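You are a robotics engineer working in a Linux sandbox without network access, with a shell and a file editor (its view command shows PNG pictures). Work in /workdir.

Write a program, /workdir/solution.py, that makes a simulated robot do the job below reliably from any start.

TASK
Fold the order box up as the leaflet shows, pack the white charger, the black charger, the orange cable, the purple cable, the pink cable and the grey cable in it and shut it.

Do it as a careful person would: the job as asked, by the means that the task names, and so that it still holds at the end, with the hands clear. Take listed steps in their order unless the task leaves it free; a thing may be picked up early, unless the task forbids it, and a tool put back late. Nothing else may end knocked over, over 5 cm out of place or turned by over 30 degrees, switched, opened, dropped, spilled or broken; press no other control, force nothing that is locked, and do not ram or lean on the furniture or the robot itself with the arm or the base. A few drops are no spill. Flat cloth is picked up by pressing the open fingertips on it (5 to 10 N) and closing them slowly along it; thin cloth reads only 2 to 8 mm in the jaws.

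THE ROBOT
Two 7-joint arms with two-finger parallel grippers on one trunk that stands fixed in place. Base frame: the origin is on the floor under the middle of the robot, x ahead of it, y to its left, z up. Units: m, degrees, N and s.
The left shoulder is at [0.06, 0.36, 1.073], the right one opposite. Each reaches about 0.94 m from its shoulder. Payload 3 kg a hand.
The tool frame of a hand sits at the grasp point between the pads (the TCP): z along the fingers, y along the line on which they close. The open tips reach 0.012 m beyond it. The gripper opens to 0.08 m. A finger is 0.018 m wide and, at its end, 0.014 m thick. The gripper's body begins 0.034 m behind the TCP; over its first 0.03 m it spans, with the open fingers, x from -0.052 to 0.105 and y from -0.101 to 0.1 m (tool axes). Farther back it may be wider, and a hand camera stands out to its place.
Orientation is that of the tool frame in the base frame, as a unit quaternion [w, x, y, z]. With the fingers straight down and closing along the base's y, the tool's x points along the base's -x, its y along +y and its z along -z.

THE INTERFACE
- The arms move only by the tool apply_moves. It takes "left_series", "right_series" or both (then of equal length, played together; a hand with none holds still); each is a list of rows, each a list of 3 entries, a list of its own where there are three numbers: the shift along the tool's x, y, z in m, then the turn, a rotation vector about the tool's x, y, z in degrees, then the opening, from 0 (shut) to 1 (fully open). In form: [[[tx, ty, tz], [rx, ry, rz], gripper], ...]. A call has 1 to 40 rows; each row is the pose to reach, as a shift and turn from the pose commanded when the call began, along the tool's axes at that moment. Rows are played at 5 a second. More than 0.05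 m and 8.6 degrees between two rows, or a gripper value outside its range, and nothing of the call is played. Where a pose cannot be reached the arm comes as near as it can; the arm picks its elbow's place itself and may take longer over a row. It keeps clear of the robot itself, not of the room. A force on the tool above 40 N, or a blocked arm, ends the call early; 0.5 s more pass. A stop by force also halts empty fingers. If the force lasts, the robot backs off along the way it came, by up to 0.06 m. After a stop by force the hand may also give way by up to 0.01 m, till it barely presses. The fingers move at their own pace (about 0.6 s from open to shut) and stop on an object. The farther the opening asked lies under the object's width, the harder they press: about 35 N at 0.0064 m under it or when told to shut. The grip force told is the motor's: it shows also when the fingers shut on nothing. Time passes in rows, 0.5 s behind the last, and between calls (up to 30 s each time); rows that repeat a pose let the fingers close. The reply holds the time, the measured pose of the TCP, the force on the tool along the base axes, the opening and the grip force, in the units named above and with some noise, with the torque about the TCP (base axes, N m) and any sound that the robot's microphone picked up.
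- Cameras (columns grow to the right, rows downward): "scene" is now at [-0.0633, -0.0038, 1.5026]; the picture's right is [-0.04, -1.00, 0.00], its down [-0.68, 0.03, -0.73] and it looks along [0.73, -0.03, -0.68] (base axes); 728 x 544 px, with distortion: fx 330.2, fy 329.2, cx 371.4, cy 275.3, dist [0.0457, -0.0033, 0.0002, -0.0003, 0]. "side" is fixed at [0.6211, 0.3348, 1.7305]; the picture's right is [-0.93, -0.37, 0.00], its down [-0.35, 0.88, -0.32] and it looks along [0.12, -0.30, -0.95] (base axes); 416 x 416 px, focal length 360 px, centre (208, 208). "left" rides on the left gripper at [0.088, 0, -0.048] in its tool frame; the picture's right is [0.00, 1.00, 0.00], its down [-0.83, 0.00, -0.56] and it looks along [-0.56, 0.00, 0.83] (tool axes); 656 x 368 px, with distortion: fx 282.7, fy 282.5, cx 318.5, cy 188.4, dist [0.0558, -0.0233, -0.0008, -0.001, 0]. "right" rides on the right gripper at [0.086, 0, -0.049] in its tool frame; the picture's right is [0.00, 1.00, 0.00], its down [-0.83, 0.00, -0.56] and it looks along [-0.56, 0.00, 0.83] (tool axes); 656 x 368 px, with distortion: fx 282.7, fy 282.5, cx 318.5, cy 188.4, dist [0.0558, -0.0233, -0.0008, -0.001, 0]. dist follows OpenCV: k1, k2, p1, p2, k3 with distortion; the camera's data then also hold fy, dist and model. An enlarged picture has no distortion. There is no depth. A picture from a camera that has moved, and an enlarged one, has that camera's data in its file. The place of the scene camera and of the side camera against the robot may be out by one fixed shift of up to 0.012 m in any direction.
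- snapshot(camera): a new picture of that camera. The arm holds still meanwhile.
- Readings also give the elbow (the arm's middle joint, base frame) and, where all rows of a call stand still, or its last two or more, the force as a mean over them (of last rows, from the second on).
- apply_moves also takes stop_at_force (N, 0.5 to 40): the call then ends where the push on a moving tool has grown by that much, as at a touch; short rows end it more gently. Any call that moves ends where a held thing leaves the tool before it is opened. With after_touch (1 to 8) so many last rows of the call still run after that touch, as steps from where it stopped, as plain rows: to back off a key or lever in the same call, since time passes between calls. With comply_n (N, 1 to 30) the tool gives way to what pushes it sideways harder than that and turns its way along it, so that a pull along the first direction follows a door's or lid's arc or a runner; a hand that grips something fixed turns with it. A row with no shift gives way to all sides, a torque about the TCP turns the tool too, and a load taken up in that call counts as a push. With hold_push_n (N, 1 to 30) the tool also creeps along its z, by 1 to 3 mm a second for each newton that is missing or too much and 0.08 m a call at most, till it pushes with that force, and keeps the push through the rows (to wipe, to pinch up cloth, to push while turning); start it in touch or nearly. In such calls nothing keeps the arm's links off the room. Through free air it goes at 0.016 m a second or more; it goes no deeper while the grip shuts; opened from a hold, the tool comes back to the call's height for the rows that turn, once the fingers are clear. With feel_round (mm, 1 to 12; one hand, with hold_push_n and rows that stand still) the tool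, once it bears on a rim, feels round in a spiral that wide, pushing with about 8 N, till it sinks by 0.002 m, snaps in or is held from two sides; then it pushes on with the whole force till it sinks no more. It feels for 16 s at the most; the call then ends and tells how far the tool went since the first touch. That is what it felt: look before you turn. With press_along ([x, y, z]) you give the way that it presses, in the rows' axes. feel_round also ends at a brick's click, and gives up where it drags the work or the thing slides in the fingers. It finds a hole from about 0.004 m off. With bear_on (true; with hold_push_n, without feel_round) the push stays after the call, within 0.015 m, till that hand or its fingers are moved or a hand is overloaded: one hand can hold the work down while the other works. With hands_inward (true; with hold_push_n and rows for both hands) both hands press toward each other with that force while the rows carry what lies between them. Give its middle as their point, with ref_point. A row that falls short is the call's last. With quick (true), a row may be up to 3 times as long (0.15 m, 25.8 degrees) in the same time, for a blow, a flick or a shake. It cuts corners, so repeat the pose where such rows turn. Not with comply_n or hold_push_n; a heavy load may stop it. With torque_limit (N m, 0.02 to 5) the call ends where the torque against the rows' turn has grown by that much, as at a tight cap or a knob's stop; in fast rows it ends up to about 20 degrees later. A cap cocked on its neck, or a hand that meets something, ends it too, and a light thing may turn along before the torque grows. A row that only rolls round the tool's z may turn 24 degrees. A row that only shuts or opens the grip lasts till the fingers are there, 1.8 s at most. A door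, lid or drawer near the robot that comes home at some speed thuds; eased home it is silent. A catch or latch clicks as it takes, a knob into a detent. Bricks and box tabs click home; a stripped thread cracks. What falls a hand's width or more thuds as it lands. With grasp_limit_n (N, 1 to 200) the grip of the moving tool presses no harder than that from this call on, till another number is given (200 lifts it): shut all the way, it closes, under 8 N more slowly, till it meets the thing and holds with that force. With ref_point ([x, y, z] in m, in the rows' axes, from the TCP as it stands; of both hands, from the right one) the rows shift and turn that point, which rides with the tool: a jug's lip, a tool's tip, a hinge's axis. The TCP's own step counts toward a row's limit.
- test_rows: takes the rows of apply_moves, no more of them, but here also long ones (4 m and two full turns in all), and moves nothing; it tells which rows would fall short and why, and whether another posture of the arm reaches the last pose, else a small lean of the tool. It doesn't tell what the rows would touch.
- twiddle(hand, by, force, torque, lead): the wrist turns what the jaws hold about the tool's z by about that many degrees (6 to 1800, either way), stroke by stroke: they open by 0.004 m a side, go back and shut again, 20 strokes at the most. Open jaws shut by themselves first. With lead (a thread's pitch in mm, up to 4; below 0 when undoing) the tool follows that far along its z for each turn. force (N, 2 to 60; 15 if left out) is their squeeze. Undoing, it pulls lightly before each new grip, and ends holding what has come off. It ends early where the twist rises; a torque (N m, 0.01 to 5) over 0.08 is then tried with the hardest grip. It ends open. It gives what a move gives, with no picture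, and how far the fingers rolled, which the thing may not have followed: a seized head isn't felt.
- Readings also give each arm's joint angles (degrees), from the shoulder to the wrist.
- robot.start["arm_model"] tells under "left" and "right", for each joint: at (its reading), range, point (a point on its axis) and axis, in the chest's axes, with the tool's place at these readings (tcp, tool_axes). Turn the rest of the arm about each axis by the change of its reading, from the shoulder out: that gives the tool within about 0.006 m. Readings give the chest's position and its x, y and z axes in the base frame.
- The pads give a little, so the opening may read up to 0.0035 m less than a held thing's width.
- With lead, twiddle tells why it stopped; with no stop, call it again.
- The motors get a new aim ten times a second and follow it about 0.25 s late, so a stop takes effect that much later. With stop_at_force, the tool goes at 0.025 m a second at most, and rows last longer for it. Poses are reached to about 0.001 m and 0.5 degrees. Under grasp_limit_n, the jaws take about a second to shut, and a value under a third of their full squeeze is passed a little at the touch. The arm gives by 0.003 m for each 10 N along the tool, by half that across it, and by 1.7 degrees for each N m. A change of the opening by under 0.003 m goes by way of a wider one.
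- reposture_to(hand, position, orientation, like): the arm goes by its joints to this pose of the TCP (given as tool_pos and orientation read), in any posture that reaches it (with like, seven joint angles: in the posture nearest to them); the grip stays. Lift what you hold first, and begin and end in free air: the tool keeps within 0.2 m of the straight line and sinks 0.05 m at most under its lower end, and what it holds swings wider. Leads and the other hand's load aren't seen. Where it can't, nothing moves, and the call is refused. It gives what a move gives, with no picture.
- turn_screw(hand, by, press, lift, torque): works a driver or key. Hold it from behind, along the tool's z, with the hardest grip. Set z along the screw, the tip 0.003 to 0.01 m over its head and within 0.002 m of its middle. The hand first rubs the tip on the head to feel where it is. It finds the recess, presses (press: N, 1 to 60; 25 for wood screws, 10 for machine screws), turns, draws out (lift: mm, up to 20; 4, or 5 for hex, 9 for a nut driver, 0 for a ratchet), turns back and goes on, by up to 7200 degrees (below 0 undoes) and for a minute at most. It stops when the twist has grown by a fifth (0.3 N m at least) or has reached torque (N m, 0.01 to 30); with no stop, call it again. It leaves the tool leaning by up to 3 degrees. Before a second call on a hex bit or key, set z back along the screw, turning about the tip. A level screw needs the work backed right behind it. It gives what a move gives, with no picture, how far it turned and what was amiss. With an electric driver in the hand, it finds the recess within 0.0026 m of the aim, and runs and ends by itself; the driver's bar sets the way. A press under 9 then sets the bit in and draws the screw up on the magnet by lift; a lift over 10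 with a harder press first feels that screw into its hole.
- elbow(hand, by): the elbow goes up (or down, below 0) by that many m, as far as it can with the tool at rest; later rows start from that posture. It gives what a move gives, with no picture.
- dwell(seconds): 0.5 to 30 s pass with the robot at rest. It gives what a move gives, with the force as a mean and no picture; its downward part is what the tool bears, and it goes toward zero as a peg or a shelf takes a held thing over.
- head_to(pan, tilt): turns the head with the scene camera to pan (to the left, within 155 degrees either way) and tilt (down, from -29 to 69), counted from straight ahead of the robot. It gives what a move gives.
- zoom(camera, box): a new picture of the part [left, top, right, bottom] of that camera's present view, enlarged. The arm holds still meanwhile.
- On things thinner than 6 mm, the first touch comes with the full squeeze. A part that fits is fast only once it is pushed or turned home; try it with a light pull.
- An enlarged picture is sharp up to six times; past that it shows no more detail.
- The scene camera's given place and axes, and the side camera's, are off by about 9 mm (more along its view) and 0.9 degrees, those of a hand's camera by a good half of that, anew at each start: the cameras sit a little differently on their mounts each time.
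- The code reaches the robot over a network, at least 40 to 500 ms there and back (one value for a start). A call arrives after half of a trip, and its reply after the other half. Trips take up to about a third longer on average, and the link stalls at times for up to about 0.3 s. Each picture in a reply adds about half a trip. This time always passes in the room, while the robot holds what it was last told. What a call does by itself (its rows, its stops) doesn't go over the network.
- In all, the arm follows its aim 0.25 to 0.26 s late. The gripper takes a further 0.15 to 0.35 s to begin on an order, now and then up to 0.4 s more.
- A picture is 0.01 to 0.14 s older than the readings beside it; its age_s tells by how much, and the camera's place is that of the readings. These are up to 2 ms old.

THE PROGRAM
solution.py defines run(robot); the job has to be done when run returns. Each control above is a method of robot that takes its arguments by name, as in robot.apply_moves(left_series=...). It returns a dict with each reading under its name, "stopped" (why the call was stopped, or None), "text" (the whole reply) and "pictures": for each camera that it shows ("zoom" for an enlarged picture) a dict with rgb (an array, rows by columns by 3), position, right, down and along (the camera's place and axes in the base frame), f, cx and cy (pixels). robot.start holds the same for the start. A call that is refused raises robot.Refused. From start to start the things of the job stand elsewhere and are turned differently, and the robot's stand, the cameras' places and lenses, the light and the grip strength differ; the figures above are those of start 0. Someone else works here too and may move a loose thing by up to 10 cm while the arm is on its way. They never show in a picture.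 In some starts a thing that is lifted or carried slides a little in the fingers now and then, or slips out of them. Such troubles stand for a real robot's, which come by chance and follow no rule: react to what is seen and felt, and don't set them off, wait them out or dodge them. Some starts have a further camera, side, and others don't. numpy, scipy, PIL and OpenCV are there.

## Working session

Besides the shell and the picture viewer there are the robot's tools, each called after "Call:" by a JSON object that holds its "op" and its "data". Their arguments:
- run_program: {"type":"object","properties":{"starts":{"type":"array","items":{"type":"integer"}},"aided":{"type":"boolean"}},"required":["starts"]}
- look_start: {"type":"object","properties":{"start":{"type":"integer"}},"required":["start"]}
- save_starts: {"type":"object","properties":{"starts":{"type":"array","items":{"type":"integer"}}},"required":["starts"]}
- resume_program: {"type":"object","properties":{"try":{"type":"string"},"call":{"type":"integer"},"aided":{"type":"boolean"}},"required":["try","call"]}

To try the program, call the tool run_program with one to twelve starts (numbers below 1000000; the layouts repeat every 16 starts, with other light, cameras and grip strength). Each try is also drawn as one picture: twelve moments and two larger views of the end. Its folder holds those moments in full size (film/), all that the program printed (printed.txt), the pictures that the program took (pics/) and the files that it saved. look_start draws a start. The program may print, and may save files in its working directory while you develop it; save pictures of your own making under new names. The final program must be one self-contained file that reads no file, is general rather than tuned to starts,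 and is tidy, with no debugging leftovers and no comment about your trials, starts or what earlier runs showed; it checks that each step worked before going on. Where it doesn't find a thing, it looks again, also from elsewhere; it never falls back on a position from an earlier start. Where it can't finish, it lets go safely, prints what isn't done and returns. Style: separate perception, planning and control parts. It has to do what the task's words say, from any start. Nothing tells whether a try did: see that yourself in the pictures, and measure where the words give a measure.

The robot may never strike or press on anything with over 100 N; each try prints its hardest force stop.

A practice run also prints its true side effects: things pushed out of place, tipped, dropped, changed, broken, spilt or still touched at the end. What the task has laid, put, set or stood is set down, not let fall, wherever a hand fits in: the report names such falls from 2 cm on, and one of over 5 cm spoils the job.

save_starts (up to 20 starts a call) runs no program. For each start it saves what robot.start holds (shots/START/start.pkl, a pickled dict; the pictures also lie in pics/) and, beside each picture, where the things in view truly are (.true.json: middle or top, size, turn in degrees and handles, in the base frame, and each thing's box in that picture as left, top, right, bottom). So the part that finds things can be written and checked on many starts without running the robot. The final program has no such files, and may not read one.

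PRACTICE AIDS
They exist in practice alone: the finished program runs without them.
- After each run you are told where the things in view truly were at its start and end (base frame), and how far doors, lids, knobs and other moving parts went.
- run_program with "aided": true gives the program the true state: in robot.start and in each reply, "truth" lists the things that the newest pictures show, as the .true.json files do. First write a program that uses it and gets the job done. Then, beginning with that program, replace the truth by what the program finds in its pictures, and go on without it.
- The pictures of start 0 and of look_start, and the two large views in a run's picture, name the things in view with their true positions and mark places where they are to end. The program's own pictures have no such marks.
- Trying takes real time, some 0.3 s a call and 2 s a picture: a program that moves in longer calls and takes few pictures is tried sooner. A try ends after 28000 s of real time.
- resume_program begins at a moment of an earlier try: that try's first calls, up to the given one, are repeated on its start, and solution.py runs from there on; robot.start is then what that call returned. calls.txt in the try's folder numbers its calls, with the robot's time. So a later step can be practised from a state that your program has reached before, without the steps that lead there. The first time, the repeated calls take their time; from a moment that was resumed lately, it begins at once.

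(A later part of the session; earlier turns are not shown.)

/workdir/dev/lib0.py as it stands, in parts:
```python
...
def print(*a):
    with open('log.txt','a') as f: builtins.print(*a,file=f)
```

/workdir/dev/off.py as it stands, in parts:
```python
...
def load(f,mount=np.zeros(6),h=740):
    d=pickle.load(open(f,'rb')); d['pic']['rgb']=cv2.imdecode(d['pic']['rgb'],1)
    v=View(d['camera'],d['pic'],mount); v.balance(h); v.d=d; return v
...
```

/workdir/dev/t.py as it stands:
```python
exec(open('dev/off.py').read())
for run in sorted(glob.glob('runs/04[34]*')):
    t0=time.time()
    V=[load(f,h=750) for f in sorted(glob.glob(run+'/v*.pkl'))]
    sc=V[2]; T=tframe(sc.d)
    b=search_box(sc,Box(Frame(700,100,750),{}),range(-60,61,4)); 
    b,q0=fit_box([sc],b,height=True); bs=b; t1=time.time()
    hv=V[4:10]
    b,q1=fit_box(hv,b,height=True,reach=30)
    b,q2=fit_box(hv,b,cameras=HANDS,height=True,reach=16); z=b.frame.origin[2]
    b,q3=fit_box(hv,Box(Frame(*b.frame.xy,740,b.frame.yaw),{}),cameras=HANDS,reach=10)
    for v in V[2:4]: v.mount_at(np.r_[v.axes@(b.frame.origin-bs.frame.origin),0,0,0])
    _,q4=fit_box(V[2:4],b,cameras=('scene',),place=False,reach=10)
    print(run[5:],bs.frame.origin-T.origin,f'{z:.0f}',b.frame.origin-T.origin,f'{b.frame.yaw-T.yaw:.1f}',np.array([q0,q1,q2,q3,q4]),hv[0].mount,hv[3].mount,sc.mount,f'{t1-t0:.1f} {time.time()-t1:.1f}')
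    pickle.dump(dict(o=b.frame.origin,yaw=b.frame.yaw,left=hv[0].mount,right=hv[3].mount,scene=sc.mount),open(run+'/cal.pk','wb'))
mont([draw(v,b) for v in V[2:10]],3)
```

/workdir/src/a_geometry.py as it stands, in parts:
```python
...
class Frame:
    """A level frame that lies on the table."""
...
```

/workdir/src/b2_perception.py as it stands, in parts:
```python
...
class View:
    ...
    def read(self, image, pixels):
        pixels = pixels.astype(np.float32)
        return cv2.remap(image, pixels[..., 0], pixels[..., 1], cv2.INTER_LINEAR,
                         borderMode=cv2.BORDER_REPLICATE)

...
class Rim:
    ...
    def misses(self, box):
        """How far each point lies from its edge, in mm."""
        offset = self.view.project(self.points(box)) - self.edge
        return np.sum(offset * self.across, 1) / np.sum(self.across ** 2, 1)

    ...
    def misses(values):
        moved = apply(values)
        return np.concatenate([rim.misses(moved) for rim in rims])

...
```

Call:
{"op": "run_program", "data": {"starts": [8,9,10,11,12,13,14,15], "aided": true}}

```text
start 8: the program ran to its end; ended at 36 s after 25 calls; force stops 0; side effects: none; picture: runs/044_start8/film.png
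truly, at the start (base frame, m): order box middle [0.739, 0.256, 0.741], turned 6.0 degrees; white charger middle [0.845, -0.028, 0.752], turned -156.0 degrees; order box inside top [0.738, 0.258, 0.743], turned 6.0 degrees; black charger middle [0.852, -0.122, 0.752], turned 28.0 degrees; orange cable middle [0.593, 0.049, 0.749], turned -165.0 degrees; purple cable middle [0.633, -0.176, 0.749], turned -63.0 degrees; pink cable middle [0.649, -0.044, 0.749], turned 163.0 degrees; grey cable middle [0.745, -0.242, 0.749], turned 165.0 degrees; order box left side middle [0.623, 0.243, 0.741], turned to 0.0 degrees (shut 90.0, open 0.0); order box left front ear middle [0.635, 0.132, 0.741], turned to -0.0 degrees (shut 90.0, open 0.0); order box left back ear middle [0.611, 0.354, 0.741], turned to 0.0 degrees (shut 90.0, open 0.0); order box front wall middle [0.751, 0.145, 0.741], turned to -0.0 degrees (shut 90.0, open 0.0); order box back wall middle [0.726, 0.367, 0.741], turned to -0.0 degrees (shut 90.0, open 0.0); order box wall top middle [0.754, 0.117, 0.741], turned to -0.0 degrees (shut 90.0, open 0.0); order box left lid wing middle [0.608, 0.465, 0.741], turned to 0.0 degrees (shut 90.0, open 0.0); order box inner wall middle [0.757, 0.089, 0.741], turned to -0.0 degrees (shut 90.0, open 0.0)
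truly, at the end (base frame, m): order box middle [0.739, 0.256, 0.741], turned 6.0 degrees; white charger middle [0.845, -0.028, 0.752], turned -156.0 degrees; order box inside top [0.738, 0.258, 0.743], turned 6.0 degrees; black charger middle [0.852, -0.122, 0.752], turned 28.0 degrees; orange cable middle [0.593, 0.049, 0.749], turned -165.0 degrees; purple cable middle [0.633, -0.176, 0.749], turned -63.0 degrees; pink cable middle [0.649, -0.044, 0.749], turned 163.0 degrees; grey cable middle [0.745, -0.242, 0.749], turned 165.0 degrees; small blue t-shirt middle [0.787, -0.568, 0.762], its own corners (two of the hem, then the upper outer ends) [[0.736, -0.575, 0.745], [0.755, -0.566, 0.742], [0.825, -0.625, 0.741], [0.703, -0.49, 0.741]], the middle of its top edge [0.835, -0.524, 0.742], 23% lying open; order box inner wall middle [0.757, 0.089, 0.741], turned to -0.0 degrees (shut 90.0, open 0.0); order box wall top middle [0.754, 0.117, 0.741], turned to -0.0 degrees (shut 90.0, open 0.0); order box left front ear middle [0.635, 0.132, 0.741], turned to -0.0 degrees (shut 90.0, open 0.0); order box front wall middle [0.751, 0.145, 0.741], turned to -0.0 degrees (shut 90.0, open 0.0); order box right front ear middle [0.867, 0.157, 0.741], turned to -0.0 degrees (shut 90.0, open 0.0); order box left lid wing middle [0.608, 0.465, 0.741], turned to 0.0 degrees (shut 90.0, open 0.0)
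truly, parts that move: order box left side turns from 90 (shut) to 0 (open) degrees: 0 at the start, 0 to 0 on the way, 0 at the end; order box left front ear turns from 90 (shut) to 0 (open) degrees: -0 at the start, -0 to -0 on the way, -0 at the end; order box left back ear turns from 90 (shut) to 0 (open) degrees: 0 at the start, 0 to 0 on the way, 0 at the end; order box front wall turns from 90 (shut) to 0 (open) degrees: -0 at the start, -0 to -0 on the way, -0 at the end; order box back wall turns from 90 (shut) to 0 (open) degrees: -0 at the start, -0 to -0 on the way, -0 at the end; order box wall top turns from 90 (shut) to 0 (open) degrees: -0 at the start, -0 to -0 on the way, -0 at the end; order box left lid wing turns from 90 (shut) to 0 (open) degrees: 0 at the start, 0 to 0 on the way, 0 at the end; order box inner wall turns from 90 (shut) to 0 (open) degrees: -0 at the start, -0 to -0 on the way, -0 at the end

start 9: the program ran to its end; ended at 49 s after 25 calls; force stops 0; side effects: none; picture: runs/044_start9/film.png
truly, at the start (base frame, m): order box middle [0.695, 0.227, 0.741], turned -22.0 degrees; white charger middle [0.816, -0.101, 0.752], turned -56.0 degrees; order box inside top [0.696, 0.228, 0.743], turned -22.0 degrees; black charger middle [0.613, -0.188, 0.752], turned 154.0 degrees; orange cable middle [0.852, 0.0, 0.749], turned 84.0 degrees; purple cable middle [0.648, -0.05, 0.749], turned 171.0 degrees; pink cable middle [0.841, -0.229, 0.749], turned 25.0 degrees; grey cable middle [0.561, 0.004, 0.749], turned 110.0 degrees; order box left side middle [0.587, 0.27, 0.741], turned to 0.0 degrees (shut 90.0, open 0.0); order box left front ear middle [0.545, 0.165, 0.741], turned to -0.0 degrees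 (shut 90.0, open 0.0); order box front wall middle [0.654, 0.123, 0.741], turned to -0.0 degrees (shut 90.0, open 0.0); order box left back ear middle [0.628, 0.373, 0.741], turned to 0.0 degrees (shut 90.0, open 0.0); order box back wall middle [0.736, 0.331, 0.741], turned to -0.0 degrees (shut 90.0, open 0.0); order box wall top middle [0.643, 0.096, 0.741], turned to -0.0 degrees (shut 90.0, open 0.0); order box inner wall middle [0.633, 0.07, 0.741], turned to -0.0 degrees (shut 90.0, open 0.0); order box right side middle [0.803, 0.184, 0.741], turned to 0.0 degrees (shut 90.0, open 0.0)
truly, at the end (base frame, m): order box middle [0.695, 0.227, 0.741], turned -22.0 degrees; white charger middle [0.816, -0.101, 0.752], turned -56.0 degrees; order box inside top [0.696, 0.228, 0.743], turned -22.0 degrees; black charger middle [0.613, -0.188, 0.752], turned 154.0 degrees; orange cable middle [0.852, 0.0, 0.749], turned 84.0 degrees; purple cable middle [0.648, -0.05, 0.749], turned 171.0 degrees; pink cable middle [0.841, -0.229, 0.749], turned 25.0 degrees; grey cable middle [0.561, 0.004, 0.749], turned 110.0 degrees; order box inner wall middle [0.633, 0.07, 0.741], turned to -0.0 degrees (shut 90.0, open 0.0); order box wall top middle [0.643, 0.096, 0.741], turned to -0.0 degrees (shut 90.0, open 0.0); order box left front ear middle [0.545, 0.165, 0.741], turned to -0.0 degrees (shut 90.0, open 0.0); order box front wall middle [0.654, 0.123, 0.741], turned to -0.0 degrees (shut 90.0, open 0.0); order box right front ear middle [0.762, 0.079, 0.741], turned to -0.0 degrees (shut 90.0, open 0.0); order box left side middle [0.587, 0.27, 0.741], turned to 0.0 degrees (shut 90.0, open 0.0); order box right side middle [0.803, 0.184, 0.741], turned to 0.0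 degrees (shut 90.0, open 0.0); order box left back ear middle [0.628, 0.373, 0.741], turned to 0.0 degrees (shut 90.0, open 0.0)
truly, parts that move: order box left side turns from 90 (shut) to 0 (open) degrees: 0 at the start, 0 to 0 on the way, 0 at the end; order box left front ear turns from 90 (shut) to 0 (open) degrees: -0 at the start, -0 to -0 on the way, -0 at the end; order box front wall turns from 90 (shut) to 0 (open) degrees: -0 at the start, -0 to -0 on the way, -0 at the end; order box left back ear turns from 90 (shut) to 0 (open) degrees: 0 at the start, 0 to 0 on the way, 0 at the end; order box back wall turns from 90 (shut) to 0 (open) degrees: -0 at the start, -0 to -0 on the way, -0 at the end; order box wall top turns from 90 (shut) to 0 (open) degrees: -0 at the start, -0 to -0 on the way, -0 at the end; order box inner wall turns from 90 (shut) to 0 (open) degrees: -0 at the start, -0 to -0 on the way, -0 at the end; order box right side turns from 90 (shut) to 0 (open) degrees: 0 at the start, 0 to 0 on the way, 0 at the end

start 10: the program ran to its end; ended at 38 s after 25 calls; force stops 0; side effects: none; picture: runs/044_start10/film.png
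truly, at the start (base frame, m): order box middle [0.681, -0.045, 0.741], turned 0.0 degrees; white charger middle [0.688, -0.299, 0.752], turned 118.0 degrees; order box inside top [0.681, -0.043, 0.743], turned 0.0 degrees; black charger middle [0.863, -0.127, 0.752], turned -135.0 degrees; orange cable middle [0.602, -0.295, 0.749], turned -178.0 degrees; purple cable middle [0.838, -0.322, 0.749], turned 174.0 degrees; pink cable middle [0.866, -0.239, 0.749], turned -148.0 degrees; grey cable middle [0.668, -0.451, 0.749], turned 83.0 degrees; order box left front ear middle [0.565, -0.158, 0.741], turned to -0.0 degrees (shut 90.0, open 0.0); order box left back ear middle [0.564, 0.066, 0.741], turned to 0.0 degrees (shut 90.0, open 0.0); order box left side middle [0.564, -0.045, 0.741], turned to 0.0 degrees (shut 90.0, open 0.0); order box inner wall middle [0.682, -0.213, 0.741], turned to -0.0 degrees (shut 90.0, open 0.0); order box left lid wing middle [0.573, 0.176, 0.741], turned to 0.0 degrees (shut 90.0, open 0.0); order box wall top middle [0.682, -0.185, 0.741], turned to -0.0 degrees (shut 90.0, open 0.0); order box front wall middle [0.681, -0.157, 0.741], turned to -0.0 degrees (shut 90.0, open 0.0); order box back wall middle [0.68, 0.067, 0.741], turned to -0.0 degrees (shut 90.0, open 0.0)
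truly, at the end (base frame, m): order box middle [0.681, -0.045, 0.741], turned 0.0 degrees; white charger middle [0.688, -0.299, 0.752], turned 118.0 degrees; order box inside top [0.681, -0.043, 0.743], turned 0.0 degrees; black charger middle [0.863, -0.127, 0.752], turned -135.0 degrees; orange cable middle [0.602, -0.295, 0.749], turned -178.0 degrees; purple cable middle [0.838, -0.322, 0.749], turned 174.0 degrees; pink cable middle [0.866, -0.239, 0.749], turned -148.0 degrees; grey cable middle [0.668, -0.451, 0.749], turned 83.0 degrees; order box inner wall middle [0.682, -0.213, 0.741], turned to -0.0 degrees (shut 90.0, open 0.0); order box wall top middle [0.682, -0.185, 0.741], turned to -0.0 degrees (shut 90.0, open 0.0); order box front wall middle [0.681, -0.157, 0.741], turned to -0.0 degrees (shut 90.0, open 0.0); order box left front ear middle [0.565, -0.158, 0.741], turned to -0.0 degrees (shut 90.0, open 0.0); order box right front ear middle [0.798, -0.157, 0.741], turned to -0.0 degrees (shut 90.0, open 0.0); small blue t-shirt middle [0.787, -0.768, 0.762], its own corners (two of the hem, then the upper outer ends) [[0.736, -0.775, 0.745], [0.755, -0.766, 0.742], [0.825, -0.825, 0.741], [0.703, -0.69, 0.741]], the middle of its top edge [0.835, -0.724, 0.742], 23% lying open; order box left side middle [0.564, -0.045, 0.741], turned to 0.0 degrees (shut 90.0, open 0.0)
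truly, parts that move: order box left front ear turns from 90 (shut) to 0 (open) degrees: -0 at the start, -0 to -0 on the way, -0 at the end; order box left back ear turns from 90 (shut) to 0 (open) degrees: 0 at the start, 0 to 0 on the way, 0 at the end; order box left side turns from 90 (shut) to 0 (open) degrees: 0 at the start, 0 to 0 on the way, 0 at the end; order box inner wall turns from 90 (shut) to 0 (open) degrees: -0 at the start, -0 to -0 on the way, -0 at the end; order box left lid wing turns from 90 (shut) to 0 (open) degrees: 0 at the start, 0 to 0 on the way, 0 at the end; order box wall top turns from 90 (shut) to 0 (open) degrees: -0 at the start, -0 to -0 on the way, -0 at the end; order box front wall turns from 90 (shut) to 0 (open) degrees: -0 at the start, -0 to -0 on the way, -0 at the end; order box back wall turns from 90 (shut) to 0 (open) degrees: -0 at the start, -0 to -0 on the way, -0 at the end

start 11: the program ran to its end; ended at 37 s after 25 calls; force stops 0; side effects: none; picture: runs/044_start11/film.png
truly, at the start (base frame, m): order box middle [0.707, 0.194, 0.741], turned 10.0 degrees; white charger middle [0.827, -0.046, 0.752], turned -102.0 degrees; order box inside top [0.707, 0.195, 0.743], turned 10.0 degrees; black charger middle [0.751, -0.24, 0.752], turned -174.0 degrees; orange cable middle [0.655, -0.274, 0.749], turned -1.0 degrees; purple cable middle [0.663, -0.134, 0.749], turned 25.0 degrees; pink cable middle [0.739, -0.051, 0.749], turned -28.0 degrees; grey cable middle [0.807, -0.14, 0.749], turned 133.0 degrees; order box left back ear middle [0.572, 0.282, 0.741], turned to 0.0 degrees (shut 90.0, open 0.0); order box left side middle [0.592, 0.173, 0.741], turned to 0.0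 degrees (shut 90.0, open 0.0); order box left lid wing middle [0.562, 0.393, 0.741], turned to 0.0 degrees (shut 90.0, open 0.0); order box back wall middle [0.687, 0.304, 0.741], turned to -0.0 degrees (shut 90.0, open 0.0); order box left front ear middle [0.613, 0.062, 0.741], turned to -0.0 degrees (shut 90.0, open 0.0); order box lid middle [0.668, 0.408, 0.741], turned to 0.0 degrees (shut 90.0, open 0.0); order box front wall middle [0.727, 0.084, 0.741], turned to -0.0 degrees (shut 90.0, open 0.0); order box wall top middle [0.732, 0.056, 0.741], turned to -0.0 degrees (shut 90.0, open 0.0)
truly, at the end (base frame, m): order box middle [0.707, 0.194, 0.741], turned 10.0 degrees; white charger middle [0.827, -0.046, 0.752], turned -102.0 degrees; order box inside top [0.707, 0.195, 0.743], turned 10.0 degrees; black charger middle [0.751, -0.24, 0.752], turned -174.0 degrees; orange cable middle [0.655, -0.274, 0.749], turned -1.0 degrees; purple cable middle [0.663, -0.134, 0.749], turned 25.0 degrees; pink cable middle [0.739, -0.051, 0.749], turned -28.0 degrees; grey cable middle [0.807, -0.14, 0.749], turned 133.0 degrees; order box inner wall middle [0.737, 0.028, 0.741], turned to -0.0 degrees (shut 90.0, open 0.0); order box wall top middle [0.732, 0.056, 0.741], turned to -0.0 degrees (shut 90.0, open 0.0); order box front wall middle [0.727, 0.084, 0.741], turned to -0.0 degrees (shut 90.0, open 0.0); order box right front ear middle [0.842, 0.104, 0.741], turned to -0.0 degrees (shut 90.0, open 0.0); order box left front ear middle [0.613, 0.062, 0.741], turned to -0.0 degrees (shut 90.0, open 0.0); order box right side middle [0.822, 0.215, 0.741], turned to 0.0 degrees (shut 90.0, open 0.0); order box left side middle [0.592, 0.173, 0.741], turned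 to 0.0 degrees (shut 90.0, open 0.0); small blue t-shirt middle [0.787, -0.568, 0.762], its own corners (two of the hem, then the upper outer ends) [[0.736, -0.575, 0.745], [0.755, -0.566, 0.742], [0.825, -0.625, 0.741], [0.703, -0.49, 0.741]], the middle of its top edge [0.835, -0.524, 0.742], 23% lying open
truly, parts that move: order box left back ear turns from 90 (shut) to 0 (open) degrees: 0 at the start, 0 to 0 on the way, 0 at the end; order box left side turns from 90 (shut) to 0 (open) degrees: 0 at the start, 0 to 0 on the way, 0 at the end; order box left lid wing turns from 90 (shut) to 0 (open) degrees: 0 at the start, 0 to 0 on the way, 0 at the end; order box back wall turns from 90 (shut) to 0 (open) degrees: -0 at the start, -0 to -0 on the way, -0 at the end; order box left front ear turns from 90 (shut) to 0 (open) degrees: -0 at the start, -0 to -0 on the way, -0 at the end; order box lid turns from 90 (shut) to 0 (open) degrees: 0 at the start, 0 to 0 on the way, 0 at the end; order box front wall turns from 90 (shut) to 0 (open) degrees: -0 at the start, -0 to -0 on the way, -0 at the end; order box wall top turns from 90 (shut) to 0 (open) degrees: -0 at the start, -0 to -0 on the way, -0 at the end

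start 12: the program ran to its end; ended at 39 s after 25 calls; force stops 0; side effects: none; picture: runs/044_start12/film.png
truly, at the start (base frame, m): order box middle [0.716, 0.138, 0.741], turned -11.0 degrees; white charger middle [0.743, -0.122, 0.752], turned 16.0 degrees; order box inside top [0.716, 0.139, 0.743], turned -11.0 degrees; black charger middle [0.644, -0.263, 0.752], turned 28.0 degrees; orange cable middle [0.723, -0.342, 0.749], turned -127.0 degrees; purple cable middle [0.923, -0.193, 0.749], turned -92.0 degrees; pink cable middle [0.848, -0.086, 0.749], turned -160.0 degrees; grey cable middle [0.65, -0.171, 0.749], turned -129.0 degrees; order box left side middle [0.601, 0.159, 0.741], turned to 0.0 degrees (shut 90.0, open 0.0); order box left front ear middle [0.58, 0.048, 0.741], turned to -0.0 degrees (shut 90.0, open 0.0); order box left back ear middle [0.621, 0.268, 0.741], turned to 0.0 degrees (shut 90.0, open 0.0); order box front wall middle [0.695, 0.028, 0.741], turned to -0.0 degrees (shut 90.0, open 0.0); order box wall top middle [0.69, 0.0, 0.741], turned to -0.0 degrees (shut 90.0, open 0.0); order box inner wall middle [0.685, -0.028, 0.741], turned to -0.0 degrees (shut 90.0, open 0.0); order box back wall middle [0.736, 0.247, 0.741], turned to -0.0 degrees (shut 90.0, open 0.0); order box left lid wing middle [0.651, 0.375, 0.741], turned to 0.0 degrees (shut 90.0, open 0.0)
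truly, at the end (base frame, m): order box middle [0.716, 0.138, 0.741], turned -11.0 degrees; white charger middle [0.743, -0.122, 0.752], turned 16.0 degrees; order box inside top [0.716, 0.139, 0.743], turned -11.0 degrees; black charger middle [0.644, -0.263, 0.752], turned 28.0 degrees; orange cable middle [0.723, -0.342, 0.749], turned -127.0 degrees; purple cable middle [0.923, -0.193, 0.749], turned -92.0 degrees; pink cable middle [0.848, -0.086, 0.749], turned -160.0 degrees; grey cable middle [0.65, -0.171, 0.749], turned -129.0 degrees; order box inner wall middle [0.685, -0.028, 0.741], turned to -0.0 degrees (shut 90.0, open 0.0); order box wall top middle [0.69, 0.0, 0.741], turned to -0.0 degrees (shut 90.0, open 0.0); order box front wall middle [0.695, 0.028, 0.741], turned to -0.0 degrees (shut 90.0, open 0.0); order box left front ear middle [0.58, 0.048, 0.741], turned to -0.0 degrees (shut 90.0, open 0.0); order box right front ear middle [0.81, 0.006, 0.741], turned to -0.0 degrees (shut 90.0, open 0.0); order box left side middle [0.601, 0.159, 0.741], turned to 0.0 degrees (shut 90.0, open 0.0); order box right side middle [0.83, 0.116, 0.741], turned to 0.0 degrees (shut 90.0, open 0.0); order box back wall middle [0.736, 0.247, 0.741], turned to -0.0 degrees (shut 90.0, open 0.0)
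truly, parts that move: order box left side turns from 90 (shut) to 0 (open) degrees: 0 at the start, 0 to 0 on the way, 0 at the end; order box left front ear turns from 90 (shut) to 0 (open) degrees: -0 at the start, -0 to -0 on the way, -0 at the end; order box left back ear turns from 90 (shut) to 0 (open) degrees: 0 at the start, 0 to 0 on the way, 0 at the end; order box front wall turns from 90 (shut) to 0 (open) degrees: -0 at the start, -0 to -0 on the way, -0 at the end; order box wall top turns from 90 (shut) to 0 (open) degrees: -0 at the start, -0 to -0 on the way, -0 at the end; order box inner wall turns from 90 (shut) to 0 (open) degrees: -0 at the start, -0 to -0 on the way, -0 at the end; order box back wall turns from 90 (shut) to 0 (open) degrees: -0 at the start, -0 to -0 on the way, -0 at the end; order box left lid wing turns from 90 (shut) to 0 (open) degrees: 0 at the start, 0 to 0 on the way, 0 at the end

start 13: the program ran to its end; ended at 48 s after 25 calls; force stops 0; side effects: none; picture: runs/044_start13/film.png
truly, at the start (base frame, m): order box middle [0.679, 0.165, 0.741], turned 25.0 degrees; white charger middle [0.825, -0.024, 0.752], turned 155.0 degrees; order box inside top [0.678, 0.167, 0.743], turned 25.0 degrees; black charger middle [0.883, -0.102, 0.752], turned -139.0 degrees; orange cable middle [0.657, -0.086, 0.749], turned 162.0 degrees; purple cable middle [0.673, -0.197, 0.749], turned -159.0 degrees; pink cable middle [0.586, -0.206, 0.749], turned 110.0 degrees; grey cable middle [0.796, -0.274, 0.749], turned -61.0 degrees; order box back wall middle [0.631, 0.267, 0.741], turned to -0.0 degrees (shut 90.0, open 0.0); order box left back ear middle [0.526, 0.217, 0.741], turned to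 0.0 degrees (shut 90.0, open 0.0); order box lid middle [0.586, 0.363, 0.741], turned to -0.0 degrees (shut 90.0, open 0.0); order box left lid wing middle [0.489, 0.321, 0.741], turned to 0.0 degrees (shut 90.0, open 0.0); order box left side middle [0.573, 0.116, 0.741], turned to 0.0 degrees (shut 90.0, open 0.0); order box right back ear middle [0.737, 0.315, 0.741], turned to 0.0 degrees (shut 90.0, open 0.0); order box right lid wing middle [0.681, 0.411, 0.741], turned to 0.0 degrees (shut 90.0, open 0.0); order box lid flap middle [0.543, 0.456, 0.741], turned to 0.0 degrees (shut 90.0, open 0.0)
truly, at the end (base frame, m): order box middle [0.679, 0.165, 0.741], turned 25.0 degrees; white charger middle [0.825, -0.024, 0.752], turned 155.0 degrees; order box inside top [0.678, 0.167, 0.743], turned 25.0 degrees; black charger middle [0.883, -0.102, 0.752], turned -139.0 degrees; orange cable middle [0.657, -0.086, 0.749], turned 162.0 degrees; purple cable middle [0.673, -0.197, 0.749], turned -159.0 degrees; pink cable middle [0.586, -0.206, 0.749], turned 110.0 degrees; grey cable middle [0.796, -0.274, 0.749], turned -61.0 degrees; small blue t-shirt middle [0.787, -0.568, 0.762], its own corners (two of the hem, then the upper outer ends) [[0.736, -0.575, 0.745], [0.755, -0.566, 0.742], [0.825, -0.625, 0.741], [0.703, -0.49, 0.741]], the middle of its top edge [0.835, -0.524, 0.742], 23% lying open; order box inner wall middle [0.75, 0.013, 0.741], turned to -0.0 degrees (shut 90.0, open 0.0); order box wall top middle [0.738, 0.038, 0.741], turned to -0.0 degrees (shut 90.0, open 0.0); order box left front ear middle [0.621, 0.014, 0.741], turned to -0.0 degrees (shut 90.0, open 0.0); order box front wall middle [0.726, 0.064, 0.741], turned to -0.0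 degrees (shut 90.0, open 0.0); order box right front ear middle [0.832, 0.113, 0.741], turned to -0.0 degrees (shut 90.0, open 0.0); order box lid flap middle [0.543, 0.456, 0.741], turned to 0.0 degrees (shut 90.0, open 0.0); order box left side middle [0.573, 0.116, 0.741], turned to 0.0 degrees (shut 90.0, open 0.0)
truly, parts that move: order box back wall turns from 90 (shut) to 0 (open) degrees: -0 at the start, -0 to -0 on the way, -0 at the end; order box left back ear turns from 90 (shut) to 0 (open) degrees: 0 at the start, 0 to 0 on the way, 0 at the end; order box lid turns from 90 (shut) to 0 (open) degrees: -0 at the start, -0 to -0 on the way, -0 at the end; order box left lid wing turns from 90 (shut) to 0 (open) degrees: 0 at the start, 0 to 0 on the way, 0 at the end; order box left side turns from 90 (shut) to 0 (open) degrees: 0 at the start, 0 to 0 on the way, 0 at the end; order box right back ear turns from 90 (shut) to 0 (open) degrees: 0 at the start, 0 to 0 on the way, 0 at the end; order box right lid wing turns from 90 (shut) to 0 (open) degrees: 0 at the start, 0 to 0 on the way, 0 at the end; order box lid flap turns from 90 (shut) to 0 (open) degrees: 0 at the start, 0 to 0 on the way, 0 at the end

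start 14: the program ran to its end; ended at 38 s after 25 calls; force stops 0; side effects: none; picture: runs/044_start14/film.png
truly, at the start (base frame, m): order box middle [0.689, 0.154, 0.741], turned 26.0 degrees; white charger middle [0.901, -0.146, 0.752], turned -48.0 degrees; order box inside top [0.688, 0.156, 0.743], turned 26.0 degrees; black charger middle [0.646, -0.146, 0.752], turned -139.0 degrees; orange cable middle [0.798, -0.096, 0.749], turned -156.0 degrees; purple cable middle [0.71, -0.232, 0.749], turned -53.0 degrees; pink cable middle [0.835, -0.251, 0.749], turned -173.0 degrees; grey cable middle [0.875, -0.031, 0.749], turned -66.0 degrees; order box back wall middle [0.64, 0.255, 0.741], turned to -0.0 degrees (shut 90.0, open 0.0); order box lid middle [0.593, 0.351, 0.741], turned to -0.0 degrees (shut 90.0, open 0.0); order box right back ear middle [0.745, 0.306, 0.741], turned to 0.0 degrees (shut 90.0, open 0.0); order box left back ear middle [0.536, 0.203, 0.741], turned to 0.0 degrees (shut 90.0, open 0.0); order box right lid wing middle [0.688, 0.4, 0.741], turned to 0.0 degrees (shut 90.0, open 0.0); order box left lid wing middle [0.496, 0.307, 0.741], turned to 0.0 degrees (shut 90.0, open 0.0); order box right side middle [0.794, 0.206, 0.741], turned to 0.0 degrees (shut 90.0, open 0.0); order box left side middle [0.584, 0.103, 0.741], turned to 0.0 degrees (shut 90.0, open 0.0)
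truly, at the end (base frame, m): order box middle [0.689, 0.154, 0.741], turned 26.0 degrees; white charger middle [0.901, -0.146, 0.752], turned -48.0 degrees; order box inside top [0.688, 0.156, 0.743], turned 26.0 degrees; black charger middle [0.646, -0.146, 0.752], turned -139.0 degrees; orange cable middle [0.798, -0.096, 0.749], turned -156.0 degrees; purple cable middle [0.71, -0.232, 0.749], turned -53.0 degrees; pink cable middle [0.835, -0.251, 0.749], turned -173.0 degrees; grey cable middle [0.875, -0.031, 0.749], turned -66.0 degrees; order box inner wall middle [0.763, 0.003, 0.741], turned to -0.0 degrees (shut 90.0, open 0.0); order box wall top middle [0.751, 0.029, 0.741], turned to -0.0 degrees (shut 90.0, open 0.0); order box front wall middle [0.738, 0.054, 0.741], turned to -0.0 degrees (shut 90.0, open 0.0); order box left front ear middle [0.634, 0.002, 0.741], turned to -0.0 degrees (shut 90.0, open 0.0); order box right front ear middle [0.843, 0.105, 0.741], turned to -0.0 degrees (shut 90.0, open 0.0); order box left side middle [0.584, 0.103, 0.741], turned to 0.0 degrees (shut 90.0, open 0.0); order box right side middle [0.794, 0.206, 0.741], turned to 0.0 degrees (shut 90.0, open 0.0); order box back wall middle [0.64, 0.255, 0.741], turned to -0.0 degrees (shut 90.0, open 0.0)
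truly, parts that move: order box back wall turns from 90 (shut) to 0 (open) degrees: -0 at the start, -0 to -0 on the way, -0 at the end; order box lid turns from 90 (shut) to 0 (open) degrees: -0 at the start, -0 to -0 on the way, -0 at the end; order box right back ear turns from 90 (shut) to 0 (open) degrees: 0 at the start, 0 to 0 on the way, 0 at the end; order box left back ear turns from 90 (shut) to 0 (open) degrees: 0 at the start, 0 to 0 on the way, 0 at the end; order box right lid wing turns from 90 (shut) to 0 (open) degrees: 0 at the start, 0 to 0 on the way, 0 at the end; order box left lid wing turns from 90 (shut) to 0 (open) degrees: 0 at the start, 0 to 0 on the way, 0 at the end; order box right side turns from 90 (shut) to 0 (open) degrees: 0 at the start, 0 to 0 on the way, 0 at the end; order box left side turns from 90 (shut) to 0 (open) degrees: 0 at the start, 0 to 0 on the way, 0 at the end

start 15: the program ran to its end; ended at 40 s after 25 calls; force stops 0; side effects: none; picture: runs/044_start15/film.png
truly, at the start (base frame, m): order box middle [0.673, 0.236, 0.741], turned -3.0 degrees; white charger middle [0.658, -0.037, 0.752], turned -133.0 degrees; order box inside top [0.673, 0.238, 0.743], turned -3.0 degrees; black charger middle [0.706, -0.199, 0.752], turned 160.0 degrees; orange cable middle [0.619, -0.123, 0.749], turned 150.0 degrees; purple cable middle [0.578, -0.016, 0.749], turned 82.0 degrees; pink cable middle [0.86, -0.05, 0.749], turned -108.0 degrees; grey cable middle [0.736, -0.054, 0.749], turned -68.0 degrees; order box left side middle [0.556, 0.241, 0.741], turned to 0.0 degrees (shut 90.0, open 0.0); order box left back ear middle [0.562, 0.353, 0.741], turned to 0.0 degrees (shut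 90.0, open 0.0); order box back wall middle [0.678, 0.348, 0.741], turned to -0.0 degrees (shut 90.0, open 0.0); order box left front ear middle [0.551, 0.129, 0.741], turned to -0.0 degrees (shut 90.0, open 0.0); order box left lid wing middle [0.577, 0.462, 0.741], turned to 0.0 degrees (shut 90.0, open 0.0); order box front wall middle [0.668, 0.124, 0.741], turned to -0.0 degrees (shut 90.0, open 0.0); order box wall top middle [0.667, 0.096, 0.741], turned to -0.0 degrees (shut 90.0, open 0.0); order box lid middle [0.683, 0.454, 0.741], turned to 0.0 degrees (shut 90.0, open 0.0)
truly, at the end (base frame, m): order box middle [0.673, 0.236, 0.741], turned -3.0 degrees; white charger middle [0.658, -0.037, 0.752], turned -133.0 degrees; order box inside top [0.673, 0.238, 0.743], turned -3.0 degrees; black charger middle [0.706, -0.199, 0.752], turned 160.0 degrees; orange cable middle [0.619, -0.123, 0.749], turned 150.0 degrees; purple cable middle [0.578, -0.016, 0.749], turned 82.0 degrees; pink cable middle [0.86, -0.05, 0.749], turned -108.0 degrees; grey cable middle [0.736, -0.054, 0.749], turned -68.0 degrees; order box inner wall middle [0.665, 0.068, 0.741], turned to -0.0 degrees (shut 90.0, open 0.0); order box wall top middle [0.667, 0.096, 0.741], turned to -0.0 degrees (shut 90.0, open 0.0); order box front wall middle [0.668, 0.124, 0.741], turned to -0.0 degrees (shut 90.0, open 0.0); order box right front ear middle [0.784, 0.119, 0.741], turned to -0.0 degrees (shut 90.0, open 0.0); order box left front ear middle [0.551, 0.129, 0.741], turned to -0.0 degrees (shut 90.0, open 0.0); order box right side middle [0.789, 0.231, 0.741], turned to 0.0 degrees (shut 90.0, open 0.0); order box left side middle [0.556, 0.241, 0.741], turned to 0.0 degrees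 (shut 90.0, open 0.0); box leaflet middle [1.066, 0.12, 0.873], turned -75.0 degrees
truly, parts that move: order box left side turns from 90 (shut) to 0 (open) degrees: 0 at the start, 0 to 0 on the way, 0 at the end; order box left back ear turns from 90 (shut) to 0 (open) degrees: 0 at the start, 0 to 0 on the way, 0 at the end; order box back wall turns from 90 (shut) to 0 (open) degrees: -0 at the start, -0 to -0 on the way, -0 at the end; order box left front ear turns from 90 (shut) to 0 (open) degrees: -0 at the start, -0 to -0 on the way, -0 at the end; order box left lid wing turns from 90 (shut) to 0 (open) degrees: 0 at the start, 0 to 0 on the way, 0 at the end; order box front wall turns from 90 (shut) to 0 (open) degrees: -0 at the start, -0 to -0 on the way, -0 at the end; order box wall top turns from 90 (shut) to 0 (open) degrees: -0 at the start, -0 to -0 on the way, -0 at the end; order box lid turns from 90 (shut) to 0 (open) degrees: 0 at the start, 0 to 0 on the way, 0 at the end
```

```bash
cd /workdir; python dev/t.py | tail -8 | cut -c1-110; cat > dev/t2.py <<'E'
exec(open('dev/off.py').read())
acc={}
names=list(PANELS)
for run in sorted(glob.glob('runs/04[34]*')):
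    c=pickle.load(open(run+'/cal.pk','rb')); b=Box(Frame(*c['o'],c['yaw']),{})
    for f in sorted(glob.glob(run+'/v*.pkl'))[4:10]:
        v=load(f,c[f.split('_')[-1][:-4]]); r=Rim(v,b,5); m=r.misses(b)
        for p,fl,mm in zip(r.panel,r.flat,m): acc.setdefault((str(names[p]),round(fl[0]),round(fl[1])),[]).append(-mm)
last=None
for k,v in acc.items():
    if len(v)<15 or k[1]<0: continue
    if k[0]!=last: print('\n'+k[0],end=': '); last=k[0]
    print(f'{k[1]},{k[2]}:{np.median(v):.1f}',end=' ')
E
python dev/t2.py
```

```text
044_start10 [ -0.52 -11.52   2.85] 740 [ 0.07 -1.04  0.  ] 0.3 [0.95 0.63 0.94 0.94 0.98] [ 2.1  -1.28 -4.28  
044_start11 [ 5.82 -7.73  9.3 ] 741 [-0.18 -1.93  0.  ] 0.5 [0.94 0.49 0.93 0.93 0.96] [-3.15  4.73  1.3   0.3
044_start12 [-12.06  26.19  15.42] 739 [-0.76 -1.16  0.  ] -0.1 [0.93 0.39 0.93 0.94 0.97] [ 5.15  7.34 -0.74 
044_start13 [ -1.7  -24.46  35.41] 739 [ 0.12 -1.2   0.  ] 0.2 [0.64 0.56 0.94 0.94 0.92] [-1.09 -1.37 -3.51  
044_start14 [20.07 22.76 25.28] 738 [-0.06  0.13  0.  ] 0.2 [0.54 0.83 0.96 0.96 0.92] [-0.19 -0.47 -1.17 -0.2
044_start15 [19.81 -1.41 25.52] 743 [-0.3  -0.32  0.  ] 0.7 [0.65 0.39 0.96 0.96 0.82] [ 0.21  3.4  14.13  0.1
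044_start8 [-12.54   2.98  19.18] 736 [-0.62 -0.27  0.  ] 0.6 [0.98 0.55 0.94 0.94 0.98] [-1.8  -3.59 -7.55  0
044_start9 [ -4.96 -11.79  25.9 ] 740 [-1.22 -1.87  0.  ] 0.7 [0.91 0.47 0.91 0.91 0.92] [-0.18 -9.08  5.95 -0

front: 90,-136:0.0 
inner: 4,-190:0.2 9,-190:0.2 14,-190:0.2 19,-190:0.2 24,-190:0.2 29,-190:0.2 69,-190:0.4 74,-190:0.2 79,-190:0.2 84,-190:0.0 89,-188:-2.2 89,-182:-2.0 89,-178:-1.7 89,-172:-1.6 89,-168:-1.3 89,-162:-1.1 89,-158:-0.9 89,-152:-0.7 89,-148:-0.5 
lid: 87,294:0.5 84,300:0.5 
flap: 82,303:-0.4 82,308:-1.4 82,313:-2.3 82,318:-3.2 80,326:-3.4 78,330:-2.4 75,334:-1.4 72,338:-0.4 67,342:0.1 62,342:-0.0 57,342:0.0 52,342:-0.0 47,342:0.1 42,342:-0.0 37,342:0.0 32,342:0.1 27,342:0.0 22,342:0.1 17,342:0.0 12,342:0.0 7,342:-0.0 2,342:0.1 
('tab', 1): 35,-194:-0.8 40,-194:-0.3 45,-194:-0.3 50,-194:-0.3 55,-194:-0.3 60,-194:-0.3 
('side', 1): 142,-80:-0.2 142,-75:-0.1 142,-70:-0.0 142,-65:0.0 142,-60:0.0 142,-55:0.0 142,-50:0.0 142,-45:0.0 142,-40:0.0 142,-35:0.0 142,-30:0.0 142,-25:0.0 142,-20:0.0 142,-15:0.0 142,-10:0.0 142,-5:-0.0 142,0:-0.0 142,5:-0.0 142,10:-0.0 142,15:-0.0 142,20:-0.0 142,25:-0.0 142,30:-0.0 142,35:-0.0 142,40:0.0 142,45:-0.0 142,50:-0.0 142,55:-0.0 142,60:-0.0 142,65:-0.1 142,70:-0.0 142,75:-0.1 142,80:-0.2 
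('wing', 1): 106,151:-1.4 109,155:-1.3 113,159:-1.3 116,162:-1.8 121,170:-2.0 123,174:-1.2 125,179:-0.8 126,184:-0.2 128,189:0.1 129,194:-0.0 129,199:-0.0 129,204:-0.0 129,209:-0.0 129,214:-0.0 129,219:0.0 129,224:-0.0 129,229:-0.0 129,234:-0.0 129,239:0.0 129,244:-0.0 129,249:-0.0 129,254:-0.0 129,259:-0.0 129,264:-0.0 129,269:0.0 129,274:0.0 126,278:0.2 121,280:0.5 117,281:0.6 112,283:0.8 107,285:0.8 103,286:0.8 98,288:1.0 93,290:1.1 
('ear', 1, -1): 97,-141:1.4 102,-141:1.3 107,-141:1.4 112,-141:1.3 117,-141:1.3 122,-141:1.3 127,-141:1.2 131,-138:0.1 134,-134:-0.0 136,-130:-0.2 140,-121:0.1 140,-116:0.1 140,-111:0.2 140,-106:0.2 140,-101:0.2 140,-96:0.1 140,-91:0.0 140,-86:0.1 
('ear', 1, 1): 140,86:0.3 140,91:-0.1 140,96:-0.0 140,101:0.1 140,106:0.1 140,111:0.1 140,116:0.1 140,121:-0.2 138,127:-0.7 136,131:-0.5 133,135:-0.3 127,141:0.2 122,141:0.3 117,141:0.3 112,141:0.3 107,141:0.3 
```

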